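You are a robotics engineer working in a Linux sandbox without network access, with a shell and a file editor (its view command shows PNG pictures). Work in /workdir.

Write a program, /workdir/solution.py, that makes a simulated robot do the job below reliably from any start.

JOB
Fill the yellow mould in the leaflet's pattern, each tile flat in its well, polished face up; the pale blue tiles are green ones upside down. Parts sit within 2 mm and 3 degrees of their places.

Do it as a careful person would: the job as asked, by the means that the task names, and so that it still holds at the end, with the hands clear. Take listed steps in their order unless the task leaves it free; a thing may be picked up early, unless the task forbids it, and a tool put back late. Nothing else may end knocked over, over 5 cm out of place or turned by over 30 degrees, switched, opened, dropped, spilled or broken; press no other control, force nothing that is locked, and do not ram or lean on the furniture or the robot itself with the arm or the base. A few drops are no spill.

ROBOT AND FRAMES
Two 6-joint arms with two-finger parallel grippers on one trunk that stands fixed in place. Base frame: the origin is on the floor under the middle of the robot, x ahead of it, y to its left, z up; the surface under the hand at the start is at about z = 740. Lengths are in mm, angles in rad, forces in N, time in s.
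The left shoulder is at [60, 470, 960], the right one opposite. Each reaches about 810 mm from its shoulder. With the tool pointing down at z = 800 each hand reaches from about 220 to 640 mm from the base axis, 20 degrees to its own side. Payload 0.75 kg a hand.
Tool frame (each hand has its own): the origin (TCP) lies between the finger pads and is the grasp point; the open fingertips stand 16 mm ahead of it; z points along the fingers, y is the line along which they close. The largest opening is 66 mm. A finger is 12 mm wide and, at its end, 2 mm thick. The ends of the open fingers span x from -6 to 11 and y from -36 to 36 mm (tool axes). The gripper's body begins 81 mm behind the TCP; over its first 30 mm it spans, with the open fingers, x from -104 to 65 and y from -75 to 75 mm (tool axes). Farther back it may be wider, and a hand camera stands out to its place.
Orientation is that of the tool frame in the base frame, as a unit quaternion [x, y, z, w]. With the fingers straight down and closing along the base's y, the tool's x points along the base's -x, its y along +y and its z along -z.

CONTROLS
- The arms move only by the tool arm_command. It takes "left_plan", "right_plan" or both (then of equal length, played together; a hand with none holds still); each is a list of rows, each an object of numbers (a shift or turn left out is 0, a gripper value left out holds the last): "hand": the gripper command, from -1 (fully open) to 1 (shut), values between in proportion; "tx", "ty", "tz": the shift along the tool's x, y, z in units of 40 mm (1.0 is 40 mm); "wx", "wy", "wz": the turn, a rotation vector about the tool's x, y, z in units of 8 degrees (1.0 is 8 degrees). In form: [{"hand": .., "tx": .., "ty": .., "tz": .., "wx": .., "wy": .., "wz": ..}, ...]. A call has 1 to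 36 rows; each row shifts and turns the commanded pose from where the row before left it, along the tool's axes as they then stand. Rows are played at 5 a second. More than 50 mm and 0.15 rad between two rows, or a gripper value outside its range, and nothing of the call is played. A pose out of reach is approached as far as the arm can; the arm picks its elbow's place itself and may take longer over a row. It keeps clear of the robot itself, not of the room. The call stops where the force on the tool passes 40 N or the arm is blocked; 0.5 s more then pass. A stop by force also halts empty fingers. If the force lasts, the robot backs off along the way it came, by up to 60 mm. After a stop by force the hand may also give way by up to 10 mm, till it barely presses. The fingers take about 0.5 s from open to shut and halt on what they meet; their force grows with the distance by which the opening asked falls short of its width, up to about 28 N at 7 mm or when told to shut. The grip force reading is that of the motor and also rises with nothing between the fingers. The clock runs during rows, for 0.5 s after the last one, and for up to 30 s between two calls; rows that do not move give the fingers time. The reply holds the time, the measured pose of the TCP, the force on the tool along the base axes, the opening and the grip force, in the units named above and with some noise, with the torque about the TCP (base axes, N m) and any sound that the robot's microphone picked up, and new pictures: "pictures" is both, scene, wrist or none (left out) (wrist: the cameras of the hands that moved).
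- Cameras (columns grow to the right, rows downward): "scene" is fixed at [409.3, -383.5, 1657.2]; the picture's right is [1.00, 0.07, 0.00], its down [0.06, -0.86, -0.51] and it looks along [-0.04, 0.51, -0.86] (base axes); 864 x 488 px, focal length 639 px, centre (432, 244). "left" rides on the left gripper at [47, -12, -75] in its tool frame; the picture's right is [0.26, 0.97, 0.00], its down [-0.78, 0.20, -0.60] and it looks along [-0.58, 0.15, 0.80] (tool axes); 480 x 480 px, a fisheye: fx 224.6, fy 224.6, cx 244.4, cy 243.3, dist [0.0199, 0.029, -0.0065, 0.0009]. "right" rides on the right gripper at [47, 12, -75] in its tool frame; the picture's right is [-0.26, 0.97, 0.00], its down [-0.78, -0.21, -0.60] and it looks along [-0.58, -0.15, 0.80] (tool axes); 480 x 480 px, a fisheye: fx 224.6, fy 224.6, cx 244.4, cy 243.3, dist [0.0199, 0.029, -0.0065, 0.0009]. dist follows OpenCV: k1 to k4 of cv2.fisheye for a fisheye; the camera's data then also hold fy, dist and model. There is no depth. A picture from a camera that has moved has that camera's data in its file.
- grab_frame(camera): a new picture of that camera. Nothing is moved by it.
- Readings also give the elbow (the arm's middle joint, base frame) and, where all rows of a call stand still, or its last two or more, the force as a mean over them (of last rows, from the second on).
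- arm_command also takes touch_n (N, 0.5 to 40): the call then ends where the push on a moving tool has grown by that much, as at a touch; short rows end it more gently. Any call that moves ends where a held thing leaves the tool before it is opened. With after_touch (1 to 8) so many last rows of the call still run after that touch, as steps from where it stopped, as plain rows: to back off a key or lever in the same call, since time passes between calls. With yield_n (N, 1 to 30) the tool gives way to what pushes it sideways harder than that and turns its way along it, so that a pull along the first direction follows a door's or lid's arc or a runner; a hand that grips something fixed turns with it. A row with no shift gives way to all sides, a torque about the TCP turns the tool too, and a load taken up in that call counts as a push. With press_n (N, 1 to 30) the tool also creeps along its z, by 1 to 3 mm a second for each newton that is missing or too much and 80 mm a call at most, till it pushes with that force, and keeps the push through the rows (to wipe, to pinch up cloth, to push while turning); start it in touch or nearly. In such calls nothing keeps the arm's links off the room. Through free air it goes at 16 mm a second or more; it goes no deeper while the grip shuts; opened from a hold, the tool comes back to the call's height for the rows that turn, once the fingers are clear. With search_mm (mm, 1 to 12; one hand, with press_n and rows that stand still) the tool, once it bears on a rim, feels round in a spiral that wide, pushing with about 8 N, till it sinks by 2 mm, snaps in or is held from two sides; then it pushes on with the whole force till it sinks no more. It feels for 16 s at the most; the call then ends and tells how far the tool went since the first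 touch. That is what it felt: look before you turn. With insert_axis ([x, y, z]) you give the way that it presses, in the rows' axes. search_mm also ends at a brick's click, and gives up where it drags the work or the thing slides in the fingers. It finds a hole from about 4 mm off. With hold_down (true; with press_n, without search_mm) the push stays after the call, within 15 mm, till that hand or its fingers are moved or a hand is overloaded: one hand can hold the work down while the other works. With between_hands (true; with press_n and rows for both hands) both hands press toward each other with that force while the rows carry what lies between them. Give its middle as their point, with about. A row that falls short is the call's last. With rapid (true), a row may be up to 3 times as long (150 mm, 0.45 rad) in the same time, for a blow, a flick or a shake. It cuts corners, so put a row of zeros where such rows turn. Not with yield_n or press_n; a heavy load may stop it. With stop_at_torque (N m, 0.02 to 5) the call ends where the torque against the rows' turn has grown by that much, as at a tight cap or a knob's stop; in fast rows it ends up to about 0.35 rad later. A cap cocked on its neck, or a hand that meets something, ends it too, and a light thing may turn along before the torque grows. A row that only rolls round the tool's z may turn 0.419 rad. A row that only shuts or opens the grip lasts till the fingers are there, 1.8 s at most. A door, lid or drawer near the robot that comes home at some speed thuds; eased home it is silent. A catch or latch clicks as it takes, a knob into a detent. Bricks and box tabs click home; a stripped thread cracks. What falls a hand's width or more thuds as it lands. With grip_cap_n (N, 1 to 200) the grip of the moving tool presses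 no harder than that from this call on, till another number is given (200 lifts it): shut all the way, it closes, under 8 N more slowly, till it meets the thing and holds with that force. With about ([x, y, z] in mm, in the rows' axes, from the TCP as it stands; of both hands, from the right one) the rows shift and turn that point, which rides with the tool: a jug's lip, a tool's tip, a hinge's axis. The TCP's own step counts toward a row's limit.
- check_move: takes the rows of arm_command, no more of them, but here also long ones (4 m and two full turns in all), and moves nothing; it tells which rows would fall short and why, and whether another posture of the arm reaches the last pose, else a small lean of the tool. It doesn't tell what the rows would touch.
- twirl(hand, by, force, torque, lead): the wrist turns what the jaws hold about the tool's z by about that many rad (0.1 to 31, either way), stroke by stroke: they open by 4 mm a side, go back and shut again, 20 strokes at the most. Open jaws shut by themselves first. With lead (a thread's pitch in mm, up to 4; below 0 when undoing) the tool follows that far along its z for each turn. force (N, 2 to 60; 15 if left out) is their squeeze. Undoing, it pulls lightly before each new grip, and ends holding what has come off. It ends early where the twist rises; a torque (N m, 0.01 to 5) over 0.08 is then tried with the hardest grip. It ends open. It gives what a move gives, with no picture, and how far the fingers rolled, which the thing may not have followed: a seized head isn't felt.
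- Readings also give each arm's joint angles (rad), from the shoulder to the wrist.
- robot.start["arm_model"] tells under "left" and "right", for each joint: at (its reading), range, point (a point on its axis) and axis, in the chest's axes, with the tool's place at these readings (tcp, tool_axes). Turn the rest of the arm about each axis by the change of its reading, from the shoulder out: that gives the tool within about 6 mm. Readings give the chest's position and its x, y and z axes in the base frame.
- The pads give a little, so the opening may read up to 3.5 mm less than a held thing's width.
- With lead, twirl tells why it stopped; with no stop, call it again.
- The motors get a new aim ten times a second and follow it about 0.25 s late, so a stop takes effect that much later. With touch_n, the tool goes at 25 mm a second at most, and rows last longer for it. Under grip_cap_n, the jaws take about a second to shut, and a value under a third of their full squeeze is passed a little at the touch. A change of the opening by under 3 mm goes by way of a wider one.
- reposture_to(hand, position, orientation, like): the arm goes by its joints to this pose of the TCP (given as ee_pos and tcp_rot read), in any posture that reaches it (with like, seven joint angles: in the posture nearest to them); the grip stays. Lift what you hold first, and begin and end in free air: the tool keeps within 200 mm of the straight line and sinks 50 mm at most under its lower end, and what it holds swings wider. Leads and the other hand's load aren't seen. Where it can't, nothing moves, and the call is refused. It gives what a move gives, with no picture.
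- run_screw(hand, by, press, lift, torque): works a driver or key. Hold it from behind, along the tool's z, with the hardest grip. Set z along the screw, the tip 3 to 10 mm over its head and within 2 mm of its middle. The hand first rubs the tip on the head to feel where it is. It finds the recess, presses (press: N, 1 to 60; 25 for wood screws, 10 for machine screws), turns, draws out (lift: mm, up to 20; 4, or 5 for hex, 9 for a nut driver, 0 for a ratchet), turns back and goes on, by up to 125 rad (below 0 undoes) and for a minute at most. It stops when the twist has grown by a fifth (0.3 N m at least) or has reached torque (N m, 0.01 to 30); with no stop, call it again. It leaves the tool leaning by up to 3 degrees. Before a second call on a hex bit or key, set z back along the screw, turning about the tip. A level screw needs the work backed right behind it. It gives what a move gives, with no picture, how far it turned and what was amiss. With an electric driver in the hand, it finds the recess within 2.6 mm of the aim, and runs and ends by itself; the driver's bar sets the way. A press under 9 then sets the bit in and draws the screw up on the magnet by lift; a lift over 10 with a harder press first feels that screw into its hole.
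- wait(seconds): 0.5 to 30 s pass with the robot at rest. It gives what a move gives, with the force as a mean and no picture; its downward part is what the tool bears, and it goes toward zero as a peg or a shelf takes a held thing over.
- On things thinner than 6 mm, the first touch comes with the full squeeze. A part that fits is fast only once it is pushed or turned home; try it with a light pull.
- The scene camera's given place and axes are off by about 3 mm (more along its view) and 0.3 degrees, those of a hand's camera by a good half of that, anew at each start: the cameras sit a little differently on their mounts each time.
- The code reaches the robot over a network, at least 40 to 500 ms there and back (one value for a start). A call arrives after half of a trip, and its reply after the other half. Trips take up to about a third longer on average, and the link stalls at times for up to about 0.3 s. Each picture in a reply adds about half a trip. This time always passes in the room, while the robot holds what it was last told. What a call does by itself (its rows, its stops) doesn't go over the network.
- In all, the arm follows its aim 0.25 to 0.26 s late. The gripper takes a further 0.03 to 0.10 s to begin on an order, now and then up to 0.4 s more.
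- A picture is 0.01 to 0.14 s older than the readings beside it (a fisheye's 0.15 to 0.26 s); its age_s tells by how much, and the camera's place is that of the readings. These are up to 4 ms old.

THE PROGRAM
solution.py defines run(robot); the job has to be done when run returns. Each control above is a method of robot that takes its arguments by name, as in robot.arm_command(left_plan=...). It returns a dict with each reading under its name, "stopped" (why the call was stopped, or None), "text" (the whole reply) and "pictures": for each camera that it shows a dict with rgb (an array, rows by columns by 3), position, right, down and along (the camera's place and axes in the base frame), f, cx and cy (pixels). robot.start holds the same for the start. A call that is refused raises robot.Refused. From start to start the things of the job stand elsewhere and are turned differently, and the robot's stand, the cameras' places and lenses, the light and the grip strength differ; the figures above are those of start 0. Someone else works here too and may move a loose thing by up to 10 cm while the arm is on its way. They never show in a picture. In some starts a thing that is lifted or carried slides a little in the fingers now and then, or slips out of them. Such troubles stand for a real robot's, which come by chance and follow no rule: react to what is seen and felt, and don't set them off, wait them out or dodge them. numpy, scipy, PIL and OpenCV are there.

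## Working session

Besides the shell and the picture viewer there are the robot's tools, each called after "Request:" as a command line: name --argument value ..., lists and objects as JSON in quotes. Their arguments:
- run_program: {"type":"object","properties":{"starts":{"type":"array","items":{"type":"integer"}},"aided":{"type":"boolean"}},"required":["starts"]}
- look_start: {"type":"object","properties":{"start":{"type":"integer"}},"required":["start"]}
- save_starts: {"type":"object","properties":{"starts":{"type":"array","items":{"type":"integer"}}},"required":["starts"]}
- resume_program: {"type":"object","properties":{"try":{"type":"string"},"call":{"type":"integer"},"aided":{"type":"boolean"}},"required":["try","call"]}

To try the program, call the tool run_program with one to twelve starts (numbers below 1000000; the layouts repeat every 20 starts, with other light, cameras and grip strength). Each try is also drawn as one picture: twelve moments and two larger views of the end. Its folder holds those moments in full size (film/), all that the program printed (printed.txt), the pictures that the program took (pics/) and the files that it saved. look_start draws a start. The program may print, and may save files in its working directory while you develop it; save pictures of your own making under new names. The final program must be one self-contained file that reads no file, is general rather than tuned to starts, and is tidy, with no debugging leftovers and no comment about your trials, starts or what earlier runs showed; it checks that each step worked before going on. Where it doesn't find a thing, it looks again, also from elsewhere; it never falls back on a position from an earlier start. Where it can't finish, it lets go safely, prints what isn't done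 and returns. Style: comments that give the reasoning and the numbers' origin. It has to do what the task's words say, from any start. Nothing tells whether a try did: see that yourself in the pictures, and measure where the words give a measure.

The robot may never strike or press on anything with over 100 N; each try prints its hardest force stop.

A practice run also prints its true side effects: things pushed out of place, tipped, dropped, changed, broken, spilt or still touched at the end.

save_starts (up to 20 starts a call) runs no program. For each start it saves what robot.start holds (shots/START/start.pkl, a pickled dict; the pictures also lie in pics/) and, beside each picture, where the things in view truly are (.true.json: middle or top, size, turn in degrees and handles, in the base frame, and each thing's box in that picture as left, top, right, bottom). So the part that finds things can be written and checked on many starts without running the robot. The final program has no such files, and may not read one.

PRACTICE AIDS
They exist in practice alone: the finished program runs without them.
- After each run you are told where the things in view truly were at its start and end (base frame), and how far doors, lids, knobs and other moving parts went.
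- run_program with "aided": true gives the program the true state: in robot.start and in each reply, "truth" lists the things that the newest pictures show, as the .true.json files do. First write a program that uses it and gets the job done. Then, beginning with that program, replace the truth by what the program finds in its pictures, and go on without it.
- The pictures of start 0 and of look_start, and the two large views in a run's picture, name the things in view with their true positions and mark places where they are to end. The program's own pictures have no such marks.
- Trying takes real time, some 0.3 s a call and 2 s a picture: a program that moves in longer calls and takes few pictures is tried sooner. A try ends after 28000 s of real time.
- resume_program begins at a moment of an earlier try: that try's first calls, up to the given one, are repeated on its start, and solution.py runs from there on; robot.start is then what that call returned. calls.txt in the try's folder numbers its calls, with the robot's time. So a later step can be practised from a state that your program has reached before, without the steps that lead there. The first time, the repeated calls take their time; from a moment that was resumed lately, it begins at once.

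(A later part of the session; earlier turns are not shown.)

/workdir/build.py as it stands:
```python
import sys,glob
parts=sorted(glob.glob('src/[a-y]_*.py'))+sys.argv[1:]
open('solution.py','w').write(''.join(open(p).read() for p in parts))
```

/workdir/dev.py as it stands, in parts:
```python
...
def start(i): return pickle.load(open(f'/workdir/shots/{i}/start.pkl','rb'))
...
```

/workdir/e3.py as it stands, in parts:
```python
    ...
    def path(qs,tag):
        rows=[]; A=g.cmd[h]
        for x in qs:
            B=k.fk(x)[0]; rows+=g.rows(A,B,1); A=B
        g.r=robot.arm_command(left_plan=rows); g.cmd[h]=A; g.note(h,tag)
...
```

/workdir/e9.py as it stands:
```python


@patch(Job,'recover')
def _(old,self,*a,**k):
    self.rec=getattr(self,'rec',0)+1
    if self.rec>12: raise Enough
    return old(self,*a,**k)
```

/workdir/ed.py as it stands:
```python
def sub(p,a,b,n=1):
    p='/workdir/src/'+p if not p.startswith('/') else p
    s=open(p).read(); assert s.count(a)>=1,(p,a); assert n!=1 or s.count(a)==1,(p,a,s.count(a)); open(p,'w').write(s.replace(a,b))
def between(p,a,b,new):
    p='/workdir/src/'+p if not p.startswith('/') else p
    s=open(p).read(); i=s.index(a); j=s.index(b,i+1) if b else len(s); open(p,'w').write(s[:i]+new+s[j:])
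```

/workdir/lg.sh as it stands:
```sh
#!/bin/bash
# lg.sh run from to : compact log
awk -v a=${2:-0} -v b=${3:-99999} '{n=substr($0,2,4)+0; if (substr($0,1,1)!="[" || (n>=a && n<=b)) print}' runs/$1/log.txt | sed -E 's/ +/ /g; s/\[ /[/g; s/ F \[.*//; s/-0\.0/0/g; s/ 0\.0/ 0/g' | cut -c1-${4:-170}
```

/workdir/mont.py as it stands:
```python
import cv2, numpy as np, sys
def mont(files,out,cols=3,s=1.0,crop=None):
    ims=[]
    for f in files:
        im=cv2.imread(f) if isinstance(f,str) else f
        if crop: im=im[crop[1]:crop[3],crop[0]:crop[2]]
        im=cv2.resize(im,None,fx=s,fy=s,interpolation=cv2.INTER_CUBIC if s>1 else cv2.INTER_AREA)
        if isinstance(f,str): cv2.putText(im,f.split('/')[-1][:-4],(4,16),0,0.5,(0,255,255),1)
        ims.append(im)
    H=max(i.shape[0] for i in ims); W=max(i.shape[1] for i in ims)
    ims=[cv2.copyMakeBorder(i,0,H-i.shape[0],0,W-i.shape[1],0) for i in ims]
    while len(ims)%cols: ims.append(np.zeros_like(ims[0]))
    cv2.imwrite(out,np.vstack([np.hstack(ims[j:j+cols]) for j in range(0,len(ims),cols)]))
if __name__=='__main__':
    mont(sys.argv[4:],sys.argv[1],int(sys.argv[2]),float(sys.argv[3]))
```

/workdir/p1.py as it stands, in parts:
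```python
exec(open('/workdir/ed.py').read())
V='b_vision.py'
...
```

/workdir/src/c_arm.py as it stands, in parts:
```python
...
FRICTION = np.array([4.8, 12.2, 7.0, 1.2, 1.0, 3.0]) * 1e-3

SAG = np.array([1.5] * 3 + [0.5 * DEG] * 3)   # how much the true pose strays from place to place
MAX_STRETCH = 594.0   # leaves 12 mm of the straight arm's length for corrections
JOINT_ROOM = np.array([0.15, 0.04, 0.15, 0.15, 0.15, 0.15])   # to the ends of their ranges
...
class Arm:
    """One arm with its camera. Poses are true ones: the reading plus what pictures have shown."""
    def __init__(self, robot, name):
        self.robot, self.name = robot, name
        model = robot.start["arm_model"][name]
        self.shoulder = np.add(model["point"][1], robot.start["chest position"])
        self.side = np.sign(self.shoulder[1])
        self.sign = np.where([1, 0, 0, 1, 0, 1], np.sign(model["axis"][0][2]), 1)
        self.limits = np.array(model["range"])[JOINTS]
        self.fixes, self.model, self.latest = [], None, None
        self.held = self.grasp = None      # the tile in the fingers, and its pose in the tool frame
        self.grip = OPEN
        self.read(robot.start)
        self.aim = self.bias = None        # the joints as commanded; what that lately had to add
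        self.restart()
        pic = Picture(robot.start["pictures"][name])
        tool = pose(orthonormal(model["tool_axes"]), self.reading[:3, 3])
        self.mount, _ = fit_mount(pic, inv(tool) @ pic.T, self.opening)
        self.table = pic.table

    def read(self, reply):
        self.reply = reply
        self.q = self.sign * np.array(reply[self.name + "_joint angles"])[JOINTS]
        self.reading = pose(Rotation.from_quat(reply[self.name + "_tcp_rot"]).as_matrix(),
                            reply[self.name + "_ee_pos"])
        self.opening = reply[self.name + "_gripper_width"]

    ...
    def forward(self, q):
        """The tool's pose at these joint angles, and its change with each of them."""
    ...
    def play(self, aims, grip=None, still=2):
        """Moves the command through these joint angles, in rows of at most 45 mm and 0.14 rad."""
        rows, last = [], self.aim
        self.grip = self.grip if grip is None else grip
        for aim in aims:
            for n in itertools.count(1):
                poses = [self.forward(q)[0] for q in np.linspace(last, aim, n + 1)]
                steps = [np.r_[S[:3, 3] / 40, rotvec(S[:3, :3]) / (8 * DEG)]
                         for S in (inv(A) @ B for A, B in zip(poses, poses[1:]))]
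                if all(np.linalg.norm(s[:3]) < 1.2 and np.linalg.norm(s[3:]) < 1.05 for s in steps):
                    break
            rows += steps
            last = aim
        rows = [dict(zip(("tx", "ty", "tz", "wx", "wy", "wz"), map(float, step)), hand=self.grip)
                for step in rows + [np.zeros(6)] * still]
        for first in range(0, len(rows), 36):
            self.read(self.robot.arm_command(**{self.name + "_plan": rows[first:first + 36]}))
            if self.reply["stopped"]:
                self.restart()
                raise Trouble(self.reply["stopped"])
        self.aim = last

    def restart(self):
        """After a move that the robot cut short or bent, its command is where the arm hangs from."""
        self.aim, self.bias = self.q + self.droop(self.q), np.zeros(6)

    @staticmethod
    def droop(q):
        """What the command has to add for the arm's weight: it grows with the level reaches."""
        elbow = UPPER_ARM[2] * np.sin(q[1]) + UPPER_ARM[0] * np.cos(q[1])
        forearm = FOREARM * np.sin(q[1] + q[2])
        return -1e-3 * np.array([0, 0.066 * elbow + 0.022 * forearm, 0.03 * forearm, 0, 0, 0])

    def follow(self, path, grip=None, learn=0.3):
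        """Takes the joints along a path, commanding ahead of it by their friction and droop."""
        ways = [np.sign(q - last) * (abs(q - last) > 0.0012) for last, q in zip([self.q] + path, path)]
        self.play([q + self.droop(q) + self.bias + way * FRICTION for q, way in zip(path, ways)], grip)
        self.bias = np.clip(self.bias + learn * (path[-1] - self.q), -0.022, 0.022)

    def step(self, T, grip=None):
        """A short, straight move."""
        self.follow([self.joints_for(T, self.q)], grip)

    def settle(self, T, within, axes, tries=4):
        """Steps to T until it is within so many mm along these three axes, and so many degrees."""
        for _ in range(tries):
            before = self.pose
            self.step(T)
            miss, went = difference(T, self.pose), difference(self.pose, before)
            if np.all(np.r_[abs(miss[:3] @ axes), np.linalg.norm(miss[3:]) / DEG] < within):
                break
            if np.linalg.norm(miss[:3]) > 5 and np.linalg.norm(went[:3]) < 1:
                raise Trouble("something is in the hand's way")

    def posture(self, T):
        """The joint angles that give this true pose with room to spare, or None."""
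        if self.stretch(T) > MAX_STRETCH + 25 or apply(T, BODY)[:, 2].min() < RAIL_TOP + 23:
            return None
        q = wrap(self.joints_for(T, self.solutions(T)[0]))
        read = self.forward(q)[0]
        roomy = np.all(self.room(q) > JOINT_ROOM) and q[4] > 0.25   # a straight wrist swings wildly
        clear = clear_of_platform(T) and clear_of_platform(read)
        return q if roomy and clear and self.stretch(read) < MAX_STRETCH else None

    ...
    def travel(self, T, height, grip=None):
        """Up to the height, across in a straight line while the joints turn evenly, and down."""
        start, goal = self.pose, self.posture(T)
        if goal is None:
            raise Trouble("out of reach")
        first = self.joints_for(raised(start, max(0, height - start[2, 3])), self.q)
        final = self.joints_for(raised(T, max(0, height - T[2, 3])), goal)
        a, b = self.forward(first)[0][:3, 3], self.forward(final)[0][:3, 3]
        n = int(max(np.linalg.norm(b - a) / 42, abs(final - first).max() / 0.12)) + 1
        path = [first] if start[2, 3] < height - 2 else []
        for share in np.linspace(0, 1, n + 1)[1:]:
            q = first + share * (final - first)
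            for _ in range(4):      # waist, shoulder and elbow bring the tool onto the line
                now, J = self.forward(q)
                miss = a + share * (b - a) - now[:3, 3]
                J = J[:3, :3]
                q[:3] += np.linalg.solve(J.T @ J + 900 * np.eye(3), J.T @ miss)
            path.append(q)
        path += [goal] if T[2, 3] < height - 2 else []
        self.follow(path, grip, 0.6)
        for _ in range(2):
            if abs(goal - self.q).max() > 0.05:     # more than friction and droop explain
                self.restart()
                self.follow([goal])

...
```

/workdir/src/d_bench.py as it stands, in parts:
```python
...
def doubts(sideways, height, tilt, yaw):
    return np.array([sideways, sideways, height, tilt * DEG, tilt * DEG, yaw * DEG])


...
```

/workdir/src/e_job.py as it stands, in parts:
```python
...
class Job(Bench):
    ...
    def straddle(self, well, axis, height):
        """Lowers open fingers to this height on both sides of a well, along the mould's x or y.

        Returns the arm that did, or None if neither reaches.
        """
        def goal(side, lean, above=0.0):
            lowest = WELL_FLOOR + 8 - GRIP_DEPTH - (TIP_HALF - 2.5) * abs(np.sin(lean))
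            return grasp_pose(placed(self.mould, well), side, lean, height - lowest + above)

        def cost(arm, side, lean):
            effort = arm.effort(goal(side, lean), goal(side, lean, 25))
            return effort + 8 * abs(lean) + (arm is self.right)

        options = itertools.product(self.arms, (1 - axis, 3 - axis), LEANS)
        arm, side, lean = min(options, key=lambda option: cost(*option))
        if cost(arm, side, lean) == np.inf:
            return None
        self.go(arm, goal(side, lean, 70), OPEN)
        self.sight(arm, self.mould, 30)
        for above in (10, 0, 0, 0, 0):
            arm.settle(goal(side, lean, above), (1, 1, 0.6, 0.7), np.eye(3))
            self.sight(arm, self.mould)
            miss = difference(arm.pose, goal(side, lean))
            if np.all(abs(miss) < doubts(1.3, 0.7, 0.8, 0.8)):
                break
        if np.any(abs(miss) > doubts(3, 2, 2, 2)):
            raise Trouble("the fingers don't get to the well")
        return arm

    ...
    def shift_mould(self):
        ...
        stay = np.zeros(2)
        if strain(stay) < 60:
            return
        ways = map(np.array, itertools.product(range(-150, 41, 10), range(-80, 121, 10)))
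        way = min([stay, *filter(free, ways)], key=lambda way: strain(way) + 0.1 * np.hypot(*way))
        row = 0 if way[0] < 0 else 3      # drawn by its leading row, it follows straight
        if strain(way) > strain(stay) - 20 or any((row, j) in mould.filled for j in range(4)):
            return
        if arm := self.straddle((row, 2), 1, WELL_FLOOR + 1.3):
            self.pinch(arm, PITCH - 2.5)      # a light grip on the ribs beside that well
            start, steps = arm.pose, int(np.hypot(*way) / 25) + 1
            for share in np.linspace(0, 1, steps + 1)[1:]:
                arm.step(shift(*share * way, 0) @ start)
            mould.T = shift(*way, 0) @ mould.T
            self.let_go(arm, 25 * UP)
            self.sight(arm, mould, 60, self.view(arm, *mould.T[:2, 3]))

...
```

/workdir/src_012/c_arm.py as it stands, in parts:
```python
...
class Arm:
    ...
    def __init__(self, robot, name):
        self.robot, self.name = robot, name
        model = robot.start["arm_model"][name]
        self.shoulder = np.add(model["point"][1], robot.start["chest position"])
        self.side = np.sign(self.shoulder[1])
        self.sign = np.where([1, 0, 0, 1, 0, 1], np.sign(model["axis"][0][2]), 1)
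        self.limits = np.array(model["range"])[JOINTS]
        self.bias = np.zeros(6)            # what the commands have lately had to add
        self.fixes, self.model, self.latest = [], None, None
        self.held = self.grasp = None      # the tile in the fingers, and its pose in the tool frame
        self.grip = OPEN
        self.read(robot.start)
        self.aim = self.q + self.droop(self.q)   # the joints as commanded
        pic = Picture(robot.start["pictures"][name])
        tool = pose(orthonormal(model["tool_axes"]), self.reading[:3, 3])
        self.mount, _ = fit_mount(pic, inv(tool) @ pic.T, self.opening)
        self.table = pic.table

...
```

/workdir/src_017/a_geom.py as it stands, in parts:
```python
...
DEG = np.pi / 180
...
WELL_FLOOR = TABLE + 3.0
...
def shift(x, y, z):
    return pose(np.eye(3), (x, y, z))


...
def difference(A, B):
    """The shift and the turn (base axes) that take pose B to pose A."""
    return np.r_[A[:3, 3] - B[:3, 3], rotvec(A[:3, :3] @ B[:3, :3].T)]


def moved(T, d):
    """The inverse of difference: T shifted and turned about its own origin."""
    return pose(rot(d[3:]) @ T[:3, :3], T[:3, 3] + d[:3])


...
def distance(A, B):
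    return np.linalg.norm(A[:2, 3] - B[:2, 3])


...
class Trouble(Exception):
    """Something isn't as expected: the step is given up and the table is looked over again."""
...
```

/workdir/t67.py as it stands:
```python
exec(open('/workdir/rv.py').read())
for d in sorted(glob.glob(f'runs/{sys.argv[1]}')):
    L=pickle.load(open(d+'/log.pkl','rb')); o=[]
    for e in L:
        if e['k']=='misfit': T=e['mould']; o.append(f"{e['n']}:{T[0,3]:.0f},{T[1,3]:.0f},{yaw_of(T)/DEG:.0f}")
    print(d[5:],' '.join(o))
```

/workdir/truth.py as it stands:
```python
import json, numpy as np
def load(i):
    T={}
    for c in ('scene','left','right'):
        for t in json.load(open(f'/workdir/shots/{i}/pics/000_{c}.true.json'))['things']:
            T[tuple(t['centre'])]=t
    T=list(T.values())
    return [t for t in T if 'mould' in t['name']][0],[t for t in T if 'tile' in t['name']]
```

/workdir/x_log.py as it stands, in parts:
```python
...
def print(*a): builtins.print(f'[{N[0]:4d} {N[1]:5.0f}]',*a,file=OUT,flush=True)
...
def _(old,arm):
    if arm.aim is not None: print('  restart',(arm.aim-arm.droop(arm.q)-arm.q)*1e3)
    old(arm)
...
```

```bash
cd /workdir && ./lg.sh 018_start25 10 48 150; echo; python3 sm.py 018_start29/ 320 700 | sed -E 's/ H[0-9]+:\S*//g' | cut -c1-700; tail -12 runs/018_start29/log.txt | cut -c1-150
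```

```text
[12 24] match rack 60 0.98 [-8.2 -0.1 -1.5] [0.8 0.7 0]
[12 24] scan [('r', 1.87, 593, -273), ('r', 1.68, 588, -187), ('b', 2.0, 429, -282), ('g', 1.99, 510, -278), ('b', 1.99, 350, -288), ('b', 1.98, 344, 
[12 24] loose 16 [('c', 424, -194, 760.0), ('b', 429, -282, 760.0), ('g', 510, -278, 760.0), ('c', 479, 332, 760.0), ('b', 350, -288, 760.0), ('r', 49
[12 24] straddle
[15 34] match mould 30 0.95 [-3.0 4.1 -0.3] [0.1 0.1 0.4]
[16 36] step [2.4 7.1 -58.6] miss [0.5 -0.5 -0.9] [-0.1 -0.2 -0.2]
[17 37] step [-0.5 0.5 0.9] miss [0.3 -0.2 0.1] [0.1 0 0.2]
[18 37] match mould 0 00 [0.0 0 0] [0.0 0 0]
[18 37] match mould 110 0.89 [-73.2 -16.5 0] [0.0 0.1 0.2]
[19 41] step [-73.5 -16.5 -10.1] miss [-3.0 0.4 -0.4] [0 -0.1 -0.1]
[20 42] step [3.0 -0.4 0.4] miss [-0.8 1.9 -0.5] [0.4 0.1 0.3]
[21 44] step [0.8 -1.9 0.5] miss [0.5 0.2 -0.1] [0 -0.1 0]
[22 44] match mould 0 00 [0.0 0 0] [0.0 0 0]
[22 44] match mould 110 0.83 [-35.6 -12.6 0.3] [0.2 0.2 2.1]
[23 47] step [-36.7 -15.7 0.6] miss [2.5 3.8 -1.1] [0.2 0 0]
[24 48] step [-2.5 -3.8 1.1] miss [2.5 3.4 -0.6] [0.4 0.1 0.2]
[25 49] step [-2.5 -3.4 0.6] miss [2.5 1.5 0.5] [0 -0.1 0.2]
[26 51] step [-2.5 -1.5 -0.5] miss [2.4 1.1 1.5] [0 -0.1 0.2]
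[27 51] match mould 0 0.19 [0.0 0 0] [0.0 0 0]
[27 51] match mould 110 0.86 [-29.7 -13.5 0] [0.0 0.1 -0.2]
[28 54] step [-32.0 -14.4 -1.4] miss [1.4 -0.6 0.4] [-0.1 -0.5 0]
[29 55] step [-1.4 0.6 -0.4] miss [0.1 0 0.3] [0.1 0 0.2]
[30 55] match mould 0 0.16 [0.0 0 0] [0.0 0 0]
[30 55] match mould 110 0.81 [-31.7 -13.9 0] [0.1 0.1 1.3]
[31 59] step [-32.2 -15.7 -0.1] miss [1.1 -1.5 -0.2] [-0.1 -0.1 0.1]
[32 60] step [-1.1 1.5 0.2] miss [1.1 -1.3 -0.2] [-0.1 -0.1 0]
[33 61] step [-1.1 1.3 0.2] miss [0.7 -1.3 -0.2] [-0.1 -0.1 0]
[34 62] step [-0.7 1.3 0.2] miss [0.2 -0.7 -0.3] [-0.1 -0.2 0.1]
[35 62] match mould 0 00 [0.0 0 0] [0.0 0 0]
[35 62] match mould 110 0.75 [-31.6 -15.0 0.4] [0 0.1 2.2]
[35 62] trouble: the fingers don't get to the well
[35 62] recover
[37 67] step [-5.3 -0.6 29.5] miss [-6.0 0.3 -3.4] [0.4 0.1 -0.4]
[38 68] survey
[40 70] match mould 60 0.86 [-0.2 -1.8 1.8] [0.3 0.5 -1.0]
[40 70] scan [('b', 1.76, 343, -235), ('b', 1.52, 354, -315)]
[42 75] match rack 60 0.99 [-0.3 -0.6 0] [0.0 -0.2 0.1]
[42 75] scan [('r', 1.97, 499, 247), ('r', 1.85, 658, 286), ('b', 1.98, 401, 314), ('g', 1.88, 577, 266), ('b', 1.95, 421, 227), ('c', 2.0, 479, 332),
[45 83] match rack 60 0.99 [0.3 -16.1 0.2] [-0.2 0.3 5.2]
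[45 83] scan [('r', 1.73, 596, -277), ('r', 1.6, 582, -192), ('g', 1.99, 433, -301), ('b', 1.99, 342, -228), ('g', 1.99, 513, -289), ('b', 0.97, 354, 
[45 83] loose 16 [('c', 420, -214, 760.0), ('c', 479, 332, 760.0), ('c', 557, 352, 760.0), ('g', 433, -301, 760.0), ('b', 342, -228, 760.0), ('g', 513
[45 83] (3, 0) cream cream False right 0
[45 83] pick
[47 94] match cream 30 1.00 [-0.1 0.2 -0.5] [-0.1 0 -0.3]
[47 94] grip
[48 95] step [-1.5 0 -33.0] miss [1.5 0.1 1.6] [-0.1 0 0.2]

 g4.4 !326 mould 30 0.91 [30.5 -9.2 -2.7] . . <-2.4,-2.8,3.4|-0.0> #334 trouble: something is in the hand's way #334 recover . . <-1.7,-2.8,3.2|-0.5> <-0.0,-1.3,-4.6|-0.4> <0.0,-1.4,-4.9|-0.3> M[1,0],01.1 #358 straddle !361 mould 30 0.90 [-30.4 -4.9 -0.0] #376 straddle !378 mould 30 0.87 [12.1 -3.6 -0.5] M[0,0],1.11
391 687s (1, 1) red red right -20: g5.7 !400 mould 30 0.93 [17.6 5.0 -1.2] . . <-0.2,-5.6,1.2|-0.2> <-0.8,-6.1,0.9|0.4> <-0.7,-5.0,-0.0|0.1> #418 trouble: something is in the hand's way #418 recover . . <-1.0,-3.2,3.7|-0.1> #430 trouble: something is in the hand's way #430 recover !434 mould 60 0.93 [-4.7 -8.6 0.4] . #434 set_down #440 survey !443 mould 60 0.77 [-14.6 -4.3 -0.0] loose 7
448 792s (1, 1) red red left 20: !451 red 30 0.84 [-3.2 14.3 -2.5] g5.2 !459 mould 30 0.93 [-11.6 4.7 -1.7] . <-2.1,-3.5,4.4|0.3> <-0.9,0.5,-2.1|0.3> M[0,0],11..
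471 836s (1, 2) cream cream left 0: !473 cream 30 0.60 [-6.8 0.8 -0.1] g3.0 #478 STOPPED stopped in row 3 (left hand): the held thing left the tool; th #478 restart [13.5 63.9 -14.1 -8.9 -57.5 21.2] #478 trouble: stopped in row 3 (left hand): the held thing left the tool; t #478 recover #481 survey !483 mould 60 0.80 [10.2 -4.5 -0.4] loose 6
488 872s (1, 2) cream cream left 0: g5.1 !499 mould 30 0.89 [-9.4 6.5 0.1] . <-2.1,-2.1,3.8|-0.1> <0.1,0.1,-2.8|-0.0> M[0,0],11.1
513 914s (1, 3) green green left 0: g4.0 . !531 mould 0 0.69 [-0.8 0.6 -0.3] <-2.3,-3.5,3.2|0.2> <-0.0,0.2,-2.1|-0.3> M[0,0],11.1
540 958s (0, 0) red red right 0: g5.0 !549 mould 30 0.91 [25.4 -0.9 3.2] . #552 trouble: something is in the hand's way #552 recover !556 mould 60 0.62 [1.1 -1.8 -0.0] . . #562 trouble: something is in the hand's way #562 recover !566 mould 60 0.65 [-1.9 -5.1 -0.5] . #566 set_down #572 survey !575 mould 60 0.71 [-17.1 -2.6 0.3] loose 4
580 1040s (0, 0) red red right 0: !582 red 30 0.97 [15.2 8.0 -0.5] g5.8 !592 mould 30 0.65 [19.4 9.3 0.1] . . !599 mould 0 0.61 [-0.4 0.2 0.3] <-1.0,-4.7,-0.6|0.0> !603 mould 0 0.61 [-0.1 -0.2 0.0] <0.1,-5.4,1.3|0.1> #605 trouble: something is in the hand's way #605 recover !609 mould 60 0.65 [-1.5 -6.4 0.0] . . <1.3,-6.6,0.5|0.1> #618 trouble: something is in the hand's way #618 recover !622 mould 60 0.63 [-0.8 -7.8 -0.1] . #622 set_down !624 rack 20 0.90 [3.3 7.7 -0.3] #628 survey !631 mould 60 0.74 [-17.0 -3.1 0.2] loose 4
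636 1136s (0, 0) red red right 0: !638 red 30 0.83 [12.0 3.1 0.7] g5.0 !646 mould 30 0.67 [19.0 10.5 0.5] . . !653 mould 0 0.60 [-0.3 0.0 0.3] <0.1,-4.7,-0.0|0.3> <-1.1,-5.9,0.5|-0.2> #658 trouble: something is in the hand's way
[ 652  1164]       step [1.6 3.0 2.2] miss [-2.0 -2.8 -2.5] [-0.5  0.2  0.2] F [-1.9 -2.9  1.3]
[ 653  1164]     match red held 0 0.87 [-0.1  0.6 -0.4] [-1.2 -0.2  0.2]
[ 653  1164]     match mould  0 0.60 [-0.3  0.0  0.3] [-0.0 -0.2  0.1]
[ 653  1164]    state [ 0.1 -4.7] h -0.0 [-1.5  0.5  0.3] depth 5.2
[ 654  1166]       step [1.9 1.9 3.2] miss [-1.6 -5.7 -7.0] [-1.0  0.3  0.1] F [ 8.7 21.3 -6.1]
[ 655  1168]       step [1.6 5.7 7.0] miss [-0.6 -2.7 -2.9] [-0.3  0.3 -0.0] F [ 7.9 20.9 -5.4]
[ 656  1169]       step [0.6 2.7 2.9] miss [-0.7 -3.2 -3.2] [-0.4  0.2 -0.0] F [0.5 1.0 2.2]
[ 657  1169]     match red held 0 0.70 [-0.2 -0.1  0.4] [-0.4  0.0 -0.2]
[ 657  1169]     match mould  0 0.72 [-0.1  0.3  0.1] [ 0.0 -0.1 -0.1]
[ 657  1169]    state [-1.1 -5.9] h 0.5 [-0.8  0.4 -0.2] depth 5.6
[ 658  1171]       step [0.6 3.5 2.9] miss [-0.8 -3.5 -3.7] [-0.8  0.3 -0.1] F [ 4.9 11.0 -4.0]
[ 658  1171] trouble: something is in the hand's way
```

```bash
cd /workdir && cat > t70.py <<'EOF'
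import pickle,sys,numpy as np
np.set_printoptions(precision=0,suppress=True,linewidth=170,floatmode='fixed')
L=pickle.load(open(f'runs/{sys.argv[1]}/log.pkl','rb')); a,b=int(sys.argv[2]),int(sys.argv[3])
f=lambda v:' '.join(f'{x*1e3:4.0f}' for x in v)
for e in L:
    if e['k']=='play' and a<=e['n']<=b:
        w=e.get('want')
        print(e['n'],e['arm'][0],'q',f(e['q'][:3]),'| need',f((w-e['q0'])[:3]) if w is not None else ' '*14,'| went',f((e['q']-e['q0'])[:3]),'| aim-q',f((e['aim']-e['q'])[:3]),'| bias',f(e['bias']),np.array(e['force']))
EOF
python3 t70.py 018_start29 543 563; python3 t70.py 018_start29 644 658; python3 t70.py 018_start29 324 345
```

```text
544 r q  616  901 1105 | need   -4   40   32 | went    0   37   40 | aim-q  -10    4  -26 | bias   -2   13  -17   -2    7   13 [2. 1. 3.]
546 r q  616  901 1105 | need                | went    0    0    0 | aim-q  -10    4  -26 | bias   -3   14  -20   -1    9   11 [5. 4. 6.]
547 r q  616  862 1098 | need   -0  -43   -7 | went    0  -39   -7 | aim-q   -3  -26  -35 | bias   -3   14  -20   -1    9   11 [ 6.  4. -5.]
548 r q 1234  887  911 | need                | went  618   25 -187 | aim-q  -11   18  -77 | bias   -3   13  -20   -2   11   10 [ -5. -13.   1.]
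550 r q 1173  977  873 | need  -54  109  -92 | went  -61   90  -38 | aim-q   -8   28  -92 | bias  -10   22  -22    1   22    1 [ -7. -17.   2.]
551 r q 1178  983  859 | need    7   19  -54 | went    5    6  -14 | aim-q   -2   22  -77 | bias   -8   22  -22    1   22   -2 [ -7. -18.   2.]
552 r q 1178  984  857 | need    2   13  -40 | went    0    1   -2 | aim-q   -1   21  -75 | bias   -8   22  -22    1   22   -4 [ -7. -18.   2.]
553 l q  -89 -274 2436 | need                | went    4   -3    5 | aim-q   12  -17  -10 | bias    7   -5   -3   -4    9    8 [ 5. -1. -2.]
554 r q 1187  953  843 | need    9  -30  -41 | went    9  -31  -14 | aim-q   -2  -15  -65 | bias   -7   22  -22    2   22   -6 [ 1. -0. -6.]
555 r q 1126  693  909 | need                | went  -61 -260   66 | aim-q  -14   -5  -73 | bias   -7   22  -22    2   22   -4 [ 0.  2. -6.]
557 r q 1187  906  883 | need                | went   61  213  -26 | aim-q   -2   15  -64 | bias   -8   22  -22    2   22    3 [ -7. -18.  -0.]
559 r q 1189 1012  873 | need   -1  112  -37 | went    2  106  -10 | aim-q  -10   15  -65 | bias   -8   22  -22    4   22   -2 [ -8. -17.   2.]
560 r q 1187 1021  873 | need   -3   19  -24 | went   -2    9    0 | aim-q  -14   19  -62 | bias   -8   22  -22    4   22   -3 [-2. -4.  4.]
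561 r q 1187 1030  862 | need   -1   10  -24 | went    0    9  -11 | aim-q  -10   10  -51 | bias   -9   22  -22    4   22   -3 [ 0. -1.  1.]
562 r q 1187 1030  862 | need   -1    1  -13 | went    0    0    0 | aim-q  -10   -2  -51 | bias   -9   22  -22    4   22   -3 [-0.  1. -1.]
563 l q  -87 -278 2438 | need                | went    2   -4    2 | aim-q   10  -13  -12 | bias    7   -5   -3   -4    9    8 [ 3. -1. -2.]
644 r q  935  625 1557 | need    2  -49   -8 | went    0  -43  -10 | aim-q    2  -28  -30 | bias   -4   11  -18    2   12    7 [ 1. -2. -6.]
645 r q 1218  848  972 | need                | went  283  223 -585 | aim-q   -5   11  -54 | bias   -4    9  -17    2   12    7 [ -7. -17.  -0.]
647 r q 1192  986  848 | need  -29  148 -146 | went  -26  138 -124 | aim-q  -15   15  -60 | bias   -7   17  -22    2   14    1 [ -7. -16.   2.]
649 r q 1192 1035  822 | need   -1   57  -50 | went    0   49  -26 | aim-q   -9   15  -61 | bias   -8   21  -22    3   16   -1 [ -7. -19.   1.]
650 r q 1192 1052  817 | need   -1   22  -21 | went    0   17   -5 | aim-q   -9   13  -54 | bias   -8   22  -22    2   17   -3 [ -7. -18.   2.]
651 r q 1192 1052  817 | need   -1    5  -16 | went    0    0    0 | aim-q   -9   13  -54 | bias   -9   22  -22    3   17   -4 [-2. -4.  3.]
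652 r q 1192 1052  817 | need   -1    5  -16 | went    0    0    0 | aim-q   -9   13  -54 | bias   -9   22  -22    3   18   -5 [-2. -3.  1.]
654 r q 1187 1033  869 | need   -4  -20   30 | went   -5  -19   52 | aim-q  -13  -17  -46 | bias   -9   22  -22    2   20   -4 [ 9. 21. -6.]
655 r q 1187 1030  862 | need    1   -1  -22 | went    0   -3   -7 | aim-q   -8  -14  -53 | bias   -9   22  -22    3   20   -3 [ 8. 21. -5.]
656 r q 1187 1030  862 | need    1    2  -15 | went    0    0    0 | aim-q   -7   11  -53 | bias   -8   22  -22    2   22   -2 [0. 1. 2.]
658 r q 1187 1030  866 | need    1   -6    0 | went    0    0    4 | aim-q   -7  -21  -34 | bias   -8   22  -22    3   22   -1 [ 5. 11. -4.]
324 r q 1126  888  909 | need                | went  295  455 -1002 | aim-q   -5   12  -50 | bias   -1   11   -6    3    3    5 [ -8. -18.   0.]
327 r q 1077 1054  712 | need  -49  180 -229 | went  -49  166 -197 | aim-q  -11   20  -70 | bias   -6   19  -22    8   10    0 [-11. -20.   2.]
329 r q 1082 1127  628 | need    3   72  -91 | went    5   73  -84 | aim-q   -4    7  -45 | bias   -6   22  -22    7   17   -1 [-12. -21.   1.]
330 r q 1082 1140  621 | need   -2   13   -6 | went    0   13   -7 | aim-q  -13    8  -37 | bias   -7   22  -22    7   17   -1 [0. 2. 3.]
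332 r q 1082 1147  625 | need   -0   18  -16 | went    0    7    4 | aim-q   -8   19  -57 | bias   -7   22  -22    8   18   -2 [0. 2. 4.]
333 r q 1082 1150  623 | need   -0   11  -20 | went    0    3   -2 | aim-q   -8   16  -56 | bias   -7   22  -22    9   21   -2 [-2. -5.  2.]
334 r q 1082 1157  613 | need    8   13  -27 | went    0    7  -10 | aim-q    5   14  -54 | bias   -7   22  -22   10   22   -3 [ -8. -19.   4.]
335 l q  -84 -297 2454 | need                | went    0   -4    4 | aim-q   23   -2  -20 | bias   16    2   -9   -5    2   20 [ 4.  0. -1.]
336 r q 1089 1105  628 | need    4  -54    4 | went    7  -52   15 | aim-q   -3  -18  -35 | bias   -5   22  -22   10   21   -2 [10. 19. -5.]
337 r q 1100  744  813 | need                | went   11 -361  185 | aim-q   -4  -14  -36 | bias   -6   22  -22    9   20   -3 [10. 17.  0.]
339 r q 1082 1005  663 | need                | went  -18  261 -150 | aim-q  -14   28  -75 | bias   -5   21  -22    8   19    3 [-5. -8.  2.]
342 r q 1087 1121  637 | need    6  117  -33 | went    5  116  -26 | aim-q   -2   10  -45 | bias   -7   22  -22    5   22   -2 [ -9. -21.   2.]
343 r q 1087 1134  637 | need    1   13   -3 | went    0   13    0 | aim-q   -6    9  -41 | bias   -7   22  -22    4   20   -1 [ -7. -15.   2.]
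344 r q 1087 1133  637 | need    1    0   -3 | went    0   -1    0 | aim-q   -6   -3  -40 | bias   -7   22  -22    5   17   -0 [ 5.  9. -2.]
```

```bash
cd /workdir && cat > t71.py <<'EOF'
exec(open('/workdir/dev.py').read())
class R: pass
r=R(); r.start=start(0); A={n:Arm(r,n) for n in('left','right')}
EJ,EC,ALL=[],[],[]
for d in sorted(glob.glob('runs/01[78]_start*')):
    L=pickle.load(open(d+'/log.pkl','rb')); mx=[]
    for n,a in A.items():
        st=[];k=0;last=None
        for e in L:
            if e['k']!='play' or e['arm']!=n: continue
            if e['steps']>1:
                if k>=4: st.append(last)
                k=0
            elif 'want' in e: k+=1; last=e
        B=[a.forward(e['q'])[1]@e['bias'] for e in st]; ALL+=B
        for e1,e2,b1,b2 in zip(st,st[1:],B,B[1:]):
            EJ.append(a.forward(e2['q'])[1]@(e2['bias']-e1['bias'])); EC.append(b2-b1)
        mx.append(np.mean(B,0)*[1,1,1,1e3,1e3,1e3]); mx.append(np.mean([(abs(e['bias'])>0.0215).any() for e in st]))
    print(d[5:],mx[0].round(),f'{mx[1]:.2f}',mx[2].round(),f'{mx[3]:.2f}')
s=[1,1,1,1e3,1e3,1e3]
print('joint',np.sqrt(np.mean(np.square(EJ),0))*s); print('cart ',np.sqrt(np.mean(np.square(EC),0))*s); print('max',np.percentile(np.abs(ALL),[50,99,100],axis=0)*s)
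EOF
OMP_NUM_THREADS=1 python3 t71.py
```

```text
017_start0 [ 1. -1.  2. -4. -2. -2.] 0.00 [ 1.  0.  1.  2. -2.  0.] 0.00
017_start1 [-1. -0.  2. -3. -1.  4.] 0.00 [-1.  0. -1.  2.  0.  0.] 0.00
017_start11 [ 1.  0.  2. -4. -2.  0.] 0.00 [  2.  -2.   3.  -3. -10.  -0.] 0.00
017_start13 [ 1. -1.  1. -4. -4. -0.] 0.00 [ 1.  0.  1.  1. -0. -1.] 0.00
017_start17 [ 1. -1.  2.  0. -4. -2.] 0.00 [ 1.  0. -2. -2.  1. -4.] 0.33
017_start18 [ 1. -1.  2. -4. -3. -1.] 0.00 [ 1.  1.  1.  4. -5. -0.] 0.00
017_start2 [ 2.  1.  2. -4. -4.  4.] 0.00 [-1.  1. -1. -1. -2.  7.] 0.00
017_start7 [ 1. -1.  2. -5. -5.  2.] 0.00 [ 0.  1.  2.  4. -2. -0.] 0.00
018_start23 [-3. -1.  4. -2. -1. -2.] 0.04 [ 0.  3. -0.  3. -2.  3.] 0.20
018_start24 [ 1. -0.  3. -1. -4. -0.] 0.00 [ 0. -0.  2.  1. -1. -3.] 0.00
018_start25 [-1. -0.  1. -6. -0. -1.] 0.05 [-0.  0. -1.  1. -0. -0.] 0.00
018_start26 [ 1. -2.  2. -5. -2.  2.] 0.00 [ 0.  1. -0.  2. -1. -0.] 0.00
018_start28 [ 1.  1.  2. -4. -3.  2.] 0.00 [-1.  2.  1.  5.  1.  0.] 0.00
018_start29 [ 2.  1.  4. -6. -5. -3.] 0.14 [  2.  -2.  -5. -12.  10.  -9.] 0.67
018_start30 [-0. -1.  1. -3. -2. -2.] 0.00 [-2.  1.  0.  2.  1.  1.] 0.00
018_start32 [ 1. -1.  1. -4. -3. -1.] 0.00 [ 1.  1.  0.  4. -3.  1.] 0.00
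018_start34 [ 1. -1.  1. -4. -2.  2.] 0.00 [ 1.  2.  1.  5. -0. -0.] 0.00
018_start35 [-0. -0.  1. -5. -2.  1.] 0.00 [-1.  2.  0.  3.  1.  3.] 0.00
018_start36 [ 1.  0.  1. -2. -2.  4.] 0.00 [ 2.  1.  2.  2. -2. -0.] 0.00
018_start39 [ 0. -1.  1. -2. -2.  0.] 0.00 [-0.  1.  2.  3. -0.  2.] 0.00
joint [1.4  1.32 1.52 4.   3.69 3.53]
cart  [1.31 1.28 1.56 3.61 2.89 2.97]
max [[ 1.01  1.02  1.63  3.4   2.39  2.02]
 [ 4.52  3.55  6.59 14.53 10.46 11.67]
 [ 5.49  4.36  7.33 20.54 18.13 14.94]]
```

```bash
cd /workdir && cp -r src src_018 && cat > /tmp/e.py <<'EOF'
exec(open('/workdir/ed.py').read())
sub('c_arm.py','''        self.aim = self.bias = None        # the joints as commanded; what that lately had to add
''','''        self.bias = None                   # the shift and turn that the command lately had to add
        self.aim = None                    # the command: six joint angles and such a bias
''')
sub('c_arm.py','''        """Moves the command through these joint angles, in rows of at most 45 mm and 0.14 rad."""''',
'''        """Moves the command through these aims, in rows of at most 48 mm and 0.147 rad."""''')
sub('c_arm.py','''                poses = [self.forward(q)[0] for q in np.linspace(last, aim, n + 1)]
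''','''                poses = [moved(self.forward(a[:6])[0], a[6:]) for a in np.linspace(last, aim, n + 1)]
''')
sub('c_arm.py','''        self.aim, self.bias = self.q + self.droop(self.q), np.zeros(6)
''','''        self.bias = np.zeros(6)
        self.aim = np.r_[self.q + self.droop(self.q), self.bias]
''')
between('c_arm.py','        self.play([q + self.droop(q) + self.bias','    def step(','''        self.play([np.r_[q + self.droop(q) + way * FRICTION, self.bias]
                   for q, way in zip(path, ways)], grip)
        self.bias = np.clip(self.bias + learn * self.short_of(path[-1]), -MAX_BIAS, MAX_BIAS)

    def short_of(self, q):
        return difference(self.forward(q)[0], self.forward(self.q)[0])

''')
sub('c_arm.py','''
SAG = np.array''','''MAX_BIAS = np.array([14.0] * 3 + [0.04] * 3)   # twice the most that is left after that and the droop

SAG = np.array''')
sub('c_arm.py','''            if abs(goal - self.q).max() > 0.05:     # more than friction and droop explain''',
'''            if np.any(abs(self.short_of(goal)) > 1.3 * MAX_BIAS):     # the robot has bent the move''')
between('c_arm.py','    def settle(','    def posture(','''    def settle(self, T, within, axes, tries=4):
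        """Steps to T until it is within so many mm along these three axes, and so many degrees."""
        if np.hypot(*difference(T, self.pose)[:3] @ axes[:, :2]) > 15:
            for stop in (self.pose, T):      # over what lies between, not through it
                self.step(shift(*20 * axes[:, 2]) @ stop)
        stalls = 0
        for _ in range(tries):
            before = self.pose
            self.step(T)
            miss, went = difference(T, self.pose), difference(self.pose, before)
            if np.all(np.r_[abs(miss[:3] @ axes), np.linalg.norm(miss[3:]) / DEG] < within):
                break
            stalls += np.linalg.norm(miss[:3]) > 5 and np.linalg.norm(went[:3]) < 1
            if stalls == 2:
                raise Trouble("something is in the hand's way")

''')
sub('e_job.py','''        for above in (10, 0, 0, 0, 0):
''','''        above = 10
        for _ in range(6):
''')
sub('e_job.py','''                break
        if np.any(abs(miss) > doubts(3, 2, 2, 2)):''','''                break
            above = 10 * (np.hypot(*miss[:2]) > 5)
        if np.any(abs(miss) > doubts(3, 2, 2, 2)):''')
sub('e_job.py','''        if arm := self.straddle((row, 2), 1, WELL_FLOOR + 1.3):
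''','''        before = mould.T
        if arm := self.straddle((row, 2), 1, WELL_FLOOR + 1.3):
            if distance(mould.T, before) > 40:
                raise Trouble("the mould has been moved")
''')
EOF
python3 /tmp/e.py && sed -i 's/(arm.aim-arm.droop(arm.q)-arm.q)\*1e3/arm.short_of(arm.aim[:6]-arm.droop(arm.q))*[1,1,1,1e3,1e3,1e3]/' x_log.py && sed -n '/def play/,/def posture/p' src/c_arm.py && grep -n "MAX_BIAS" src/*.py && grep -c "restart" runs/018_start*/log.txt
```

```text
    def play(self, aims, grip=None, still=2):
        """Moves the command through these aims, in rows of at most 48 mm and 0.147 rad."""
        rows, last = [], self.aim
        self.grip = self.grip if grip is None else grip
        for aim in aims:
            for n in itertools.count(1):
                poses = [moved(self.forward(a[:6])[0], a[6:]) for a in np.linspace(last, aim, n + 1)]
                steps = [np.r_[S[:3, 3] / 40, rotvec(S[:3, :3]) / (8 * DEG)]
                         for S in (inv(A) @ B for A, B in zip(poses, poses[1:]))]
                if all(np.linalg.norm(s[:3]) < 1.2 and np.linalg.norm(s[3:]) < 1.05 for s in steps):
                    break
            rows += steps
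            last = aim
        rows = [dict(zip(("tx", "ty", "tz", "wx", "wy", "wz"), map(float, step)), hand=self.grip)
                for step in rows + [np.zeros(6)] * still]
        for first in range(0, len(rows), 36):
            self.read(self.robot.arm_command(**{self.name + "_plan": rows[first:first + 36]}))
            if self.reply["stopped"]:
                self.restart()
                raise Trouble(self.reply["stopped"])
        self.aim = last

    def restart(self):
        """After a move that the robot cut short or bent, its command is where the arm hangs from."""
        self.bias = np.zeros(6)
        self.aim = np.r_[self.q + self.droop(self.q), self.bias]

    @staticmethod
    def droop(q):
        """What the command has to add for the arm's weight: it grows with the level reaches."""
        elbow = UPPER_ARM[2] * np.sin(q[1]) + UPPER_ARM[0] * np.cos(q[1])
        forearm = FOREARM * np.sin(q[1] + q[2])
        return -1e-3 * np.array([0, 0.066 * elbow + 0.022 * forearm, 0.03 * forearm, 0, 0, 0])

    def follow(self, path, grip=None, learn=0.3):
        """Takes the joints along a path, commanding ahead of it by their friction and droop."""
        ways = [np.sign(q - last) * (abs(q - last) > 0.0012) for last, q in zip([self.q] + path, path)]
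        self.play([np.r_[q + self.droop(q) + way * FRICTION, self.bias]
                   for q, way in zip(path, ways)], grip)
        self.bias = np.clip(self.bias + learn * self.short_of(path[-1]), -MAX_BIAS, MAX_BIAS)

    def short_of(self, q):
        return difference(self.forward(q)[0], self.forward(self.q)[0])

    def step(self, T, grip=None):
        """A short, straight move."""
        self.follow([self.joints_for(T, self.q)], grip)

    def settle(self, T, within, axes, tries=4):
        """Steps to T until it is within so many mm along these three axes, and so many degrees."""
        if np.hypot(*difference(T, self.pose)[:3] @ axes[:, :2]) > 15:
            for stop in (self.pose, T):      # over what lies between, not through it
                self.step(shift(*20 * axes[:, 2]) @ stop)
        stalls = 0
        for _ in range(tries):
            before = self.pose
            self.step(T)
            miss, went = difference(T, self.pose), difference(self.pose, before)
            if np.all(np.r_[abs(miss[:3] @ axes), np.linalg.norm(miss[3:]) / DEG] < within):
                break
            stalls += np.linalg.norm(miss[:3]) > 5 and np.linalg.norm(went[:3]) < 1
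            if stalls == 2:
                raise Trouble("something is in the hand's way")

    def posture(self, T):
src/c_arm.py:15:MAX_BIAS = np.array([14.0] * 3 + [0.04] * 3)   # twice the most that is left after that and the droop
src/c_arm.py:196:        self.bias = np.clip(self.bias + learn * self.short_of(path[-1]), -MAX_BIAS, MAX_BIAS)
src/c_arm.py:262:            if np.any(abs(self.short_of(goal)) > 1.3 * MAX_BIAS):     # the robot has bent the move
runs/018_start23/log.txt:1
runs/018_start24/log.txt:1
runs/018_start25/log.txt:0
runs/018_start26/log.txt:0
runs/018_start28/log.txt:0
runs/018_start29/log.txt:4
runs/018_start30/log.txt:0
runs/018_start32/log.txt:0
runs/018_start34/log.txt:0
runs/018_start35/log.txt:0
runs/018_start36/log.txt:0
runs/018_start39/log.txt:0
```

```bash
cd /workdir && python3 t67.py '018_start26'; python3 build.py x_log.py e9.py; python3 -c "import solution"; rm -f log.txt; cat > tr.sh <<'EOF'
#!/bin/bash
# troubles of a run
for d in $(ls -d /workdir/runs/$1_start* | sort -V); do echo "== ${d##*start} $(grep -c ' straddle' $d/log.txt)n $(head -c 300 $d/printed.txt)"; grep -E "trouble|Not done|may not|drawn|Error" $d/log.txt | sed -E 's/stopped in row [0-9]+ //; s/; the commanded.*//; s/trouble: //; s/ +/ /g; s/\(the readings.*//' | cut -c1-110; done
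EOF
chmod +x tr.sh
```

```text
018_start26 79:480,168,-14 135:477,182,-12 167:475,184,-12 189:474,184,-12 215:474,187,-11 264:472,190,-12 303:471,192,-11 323:470,192,-11 385:471,193,-9 419:469,203,-9 443:470,204,-9 489:468,209,-8 508:470,205,-9 548:470,206,-8 595:466,209,-9 617:469,208,-9 638:469,208,-9 663:467,209,-9
```

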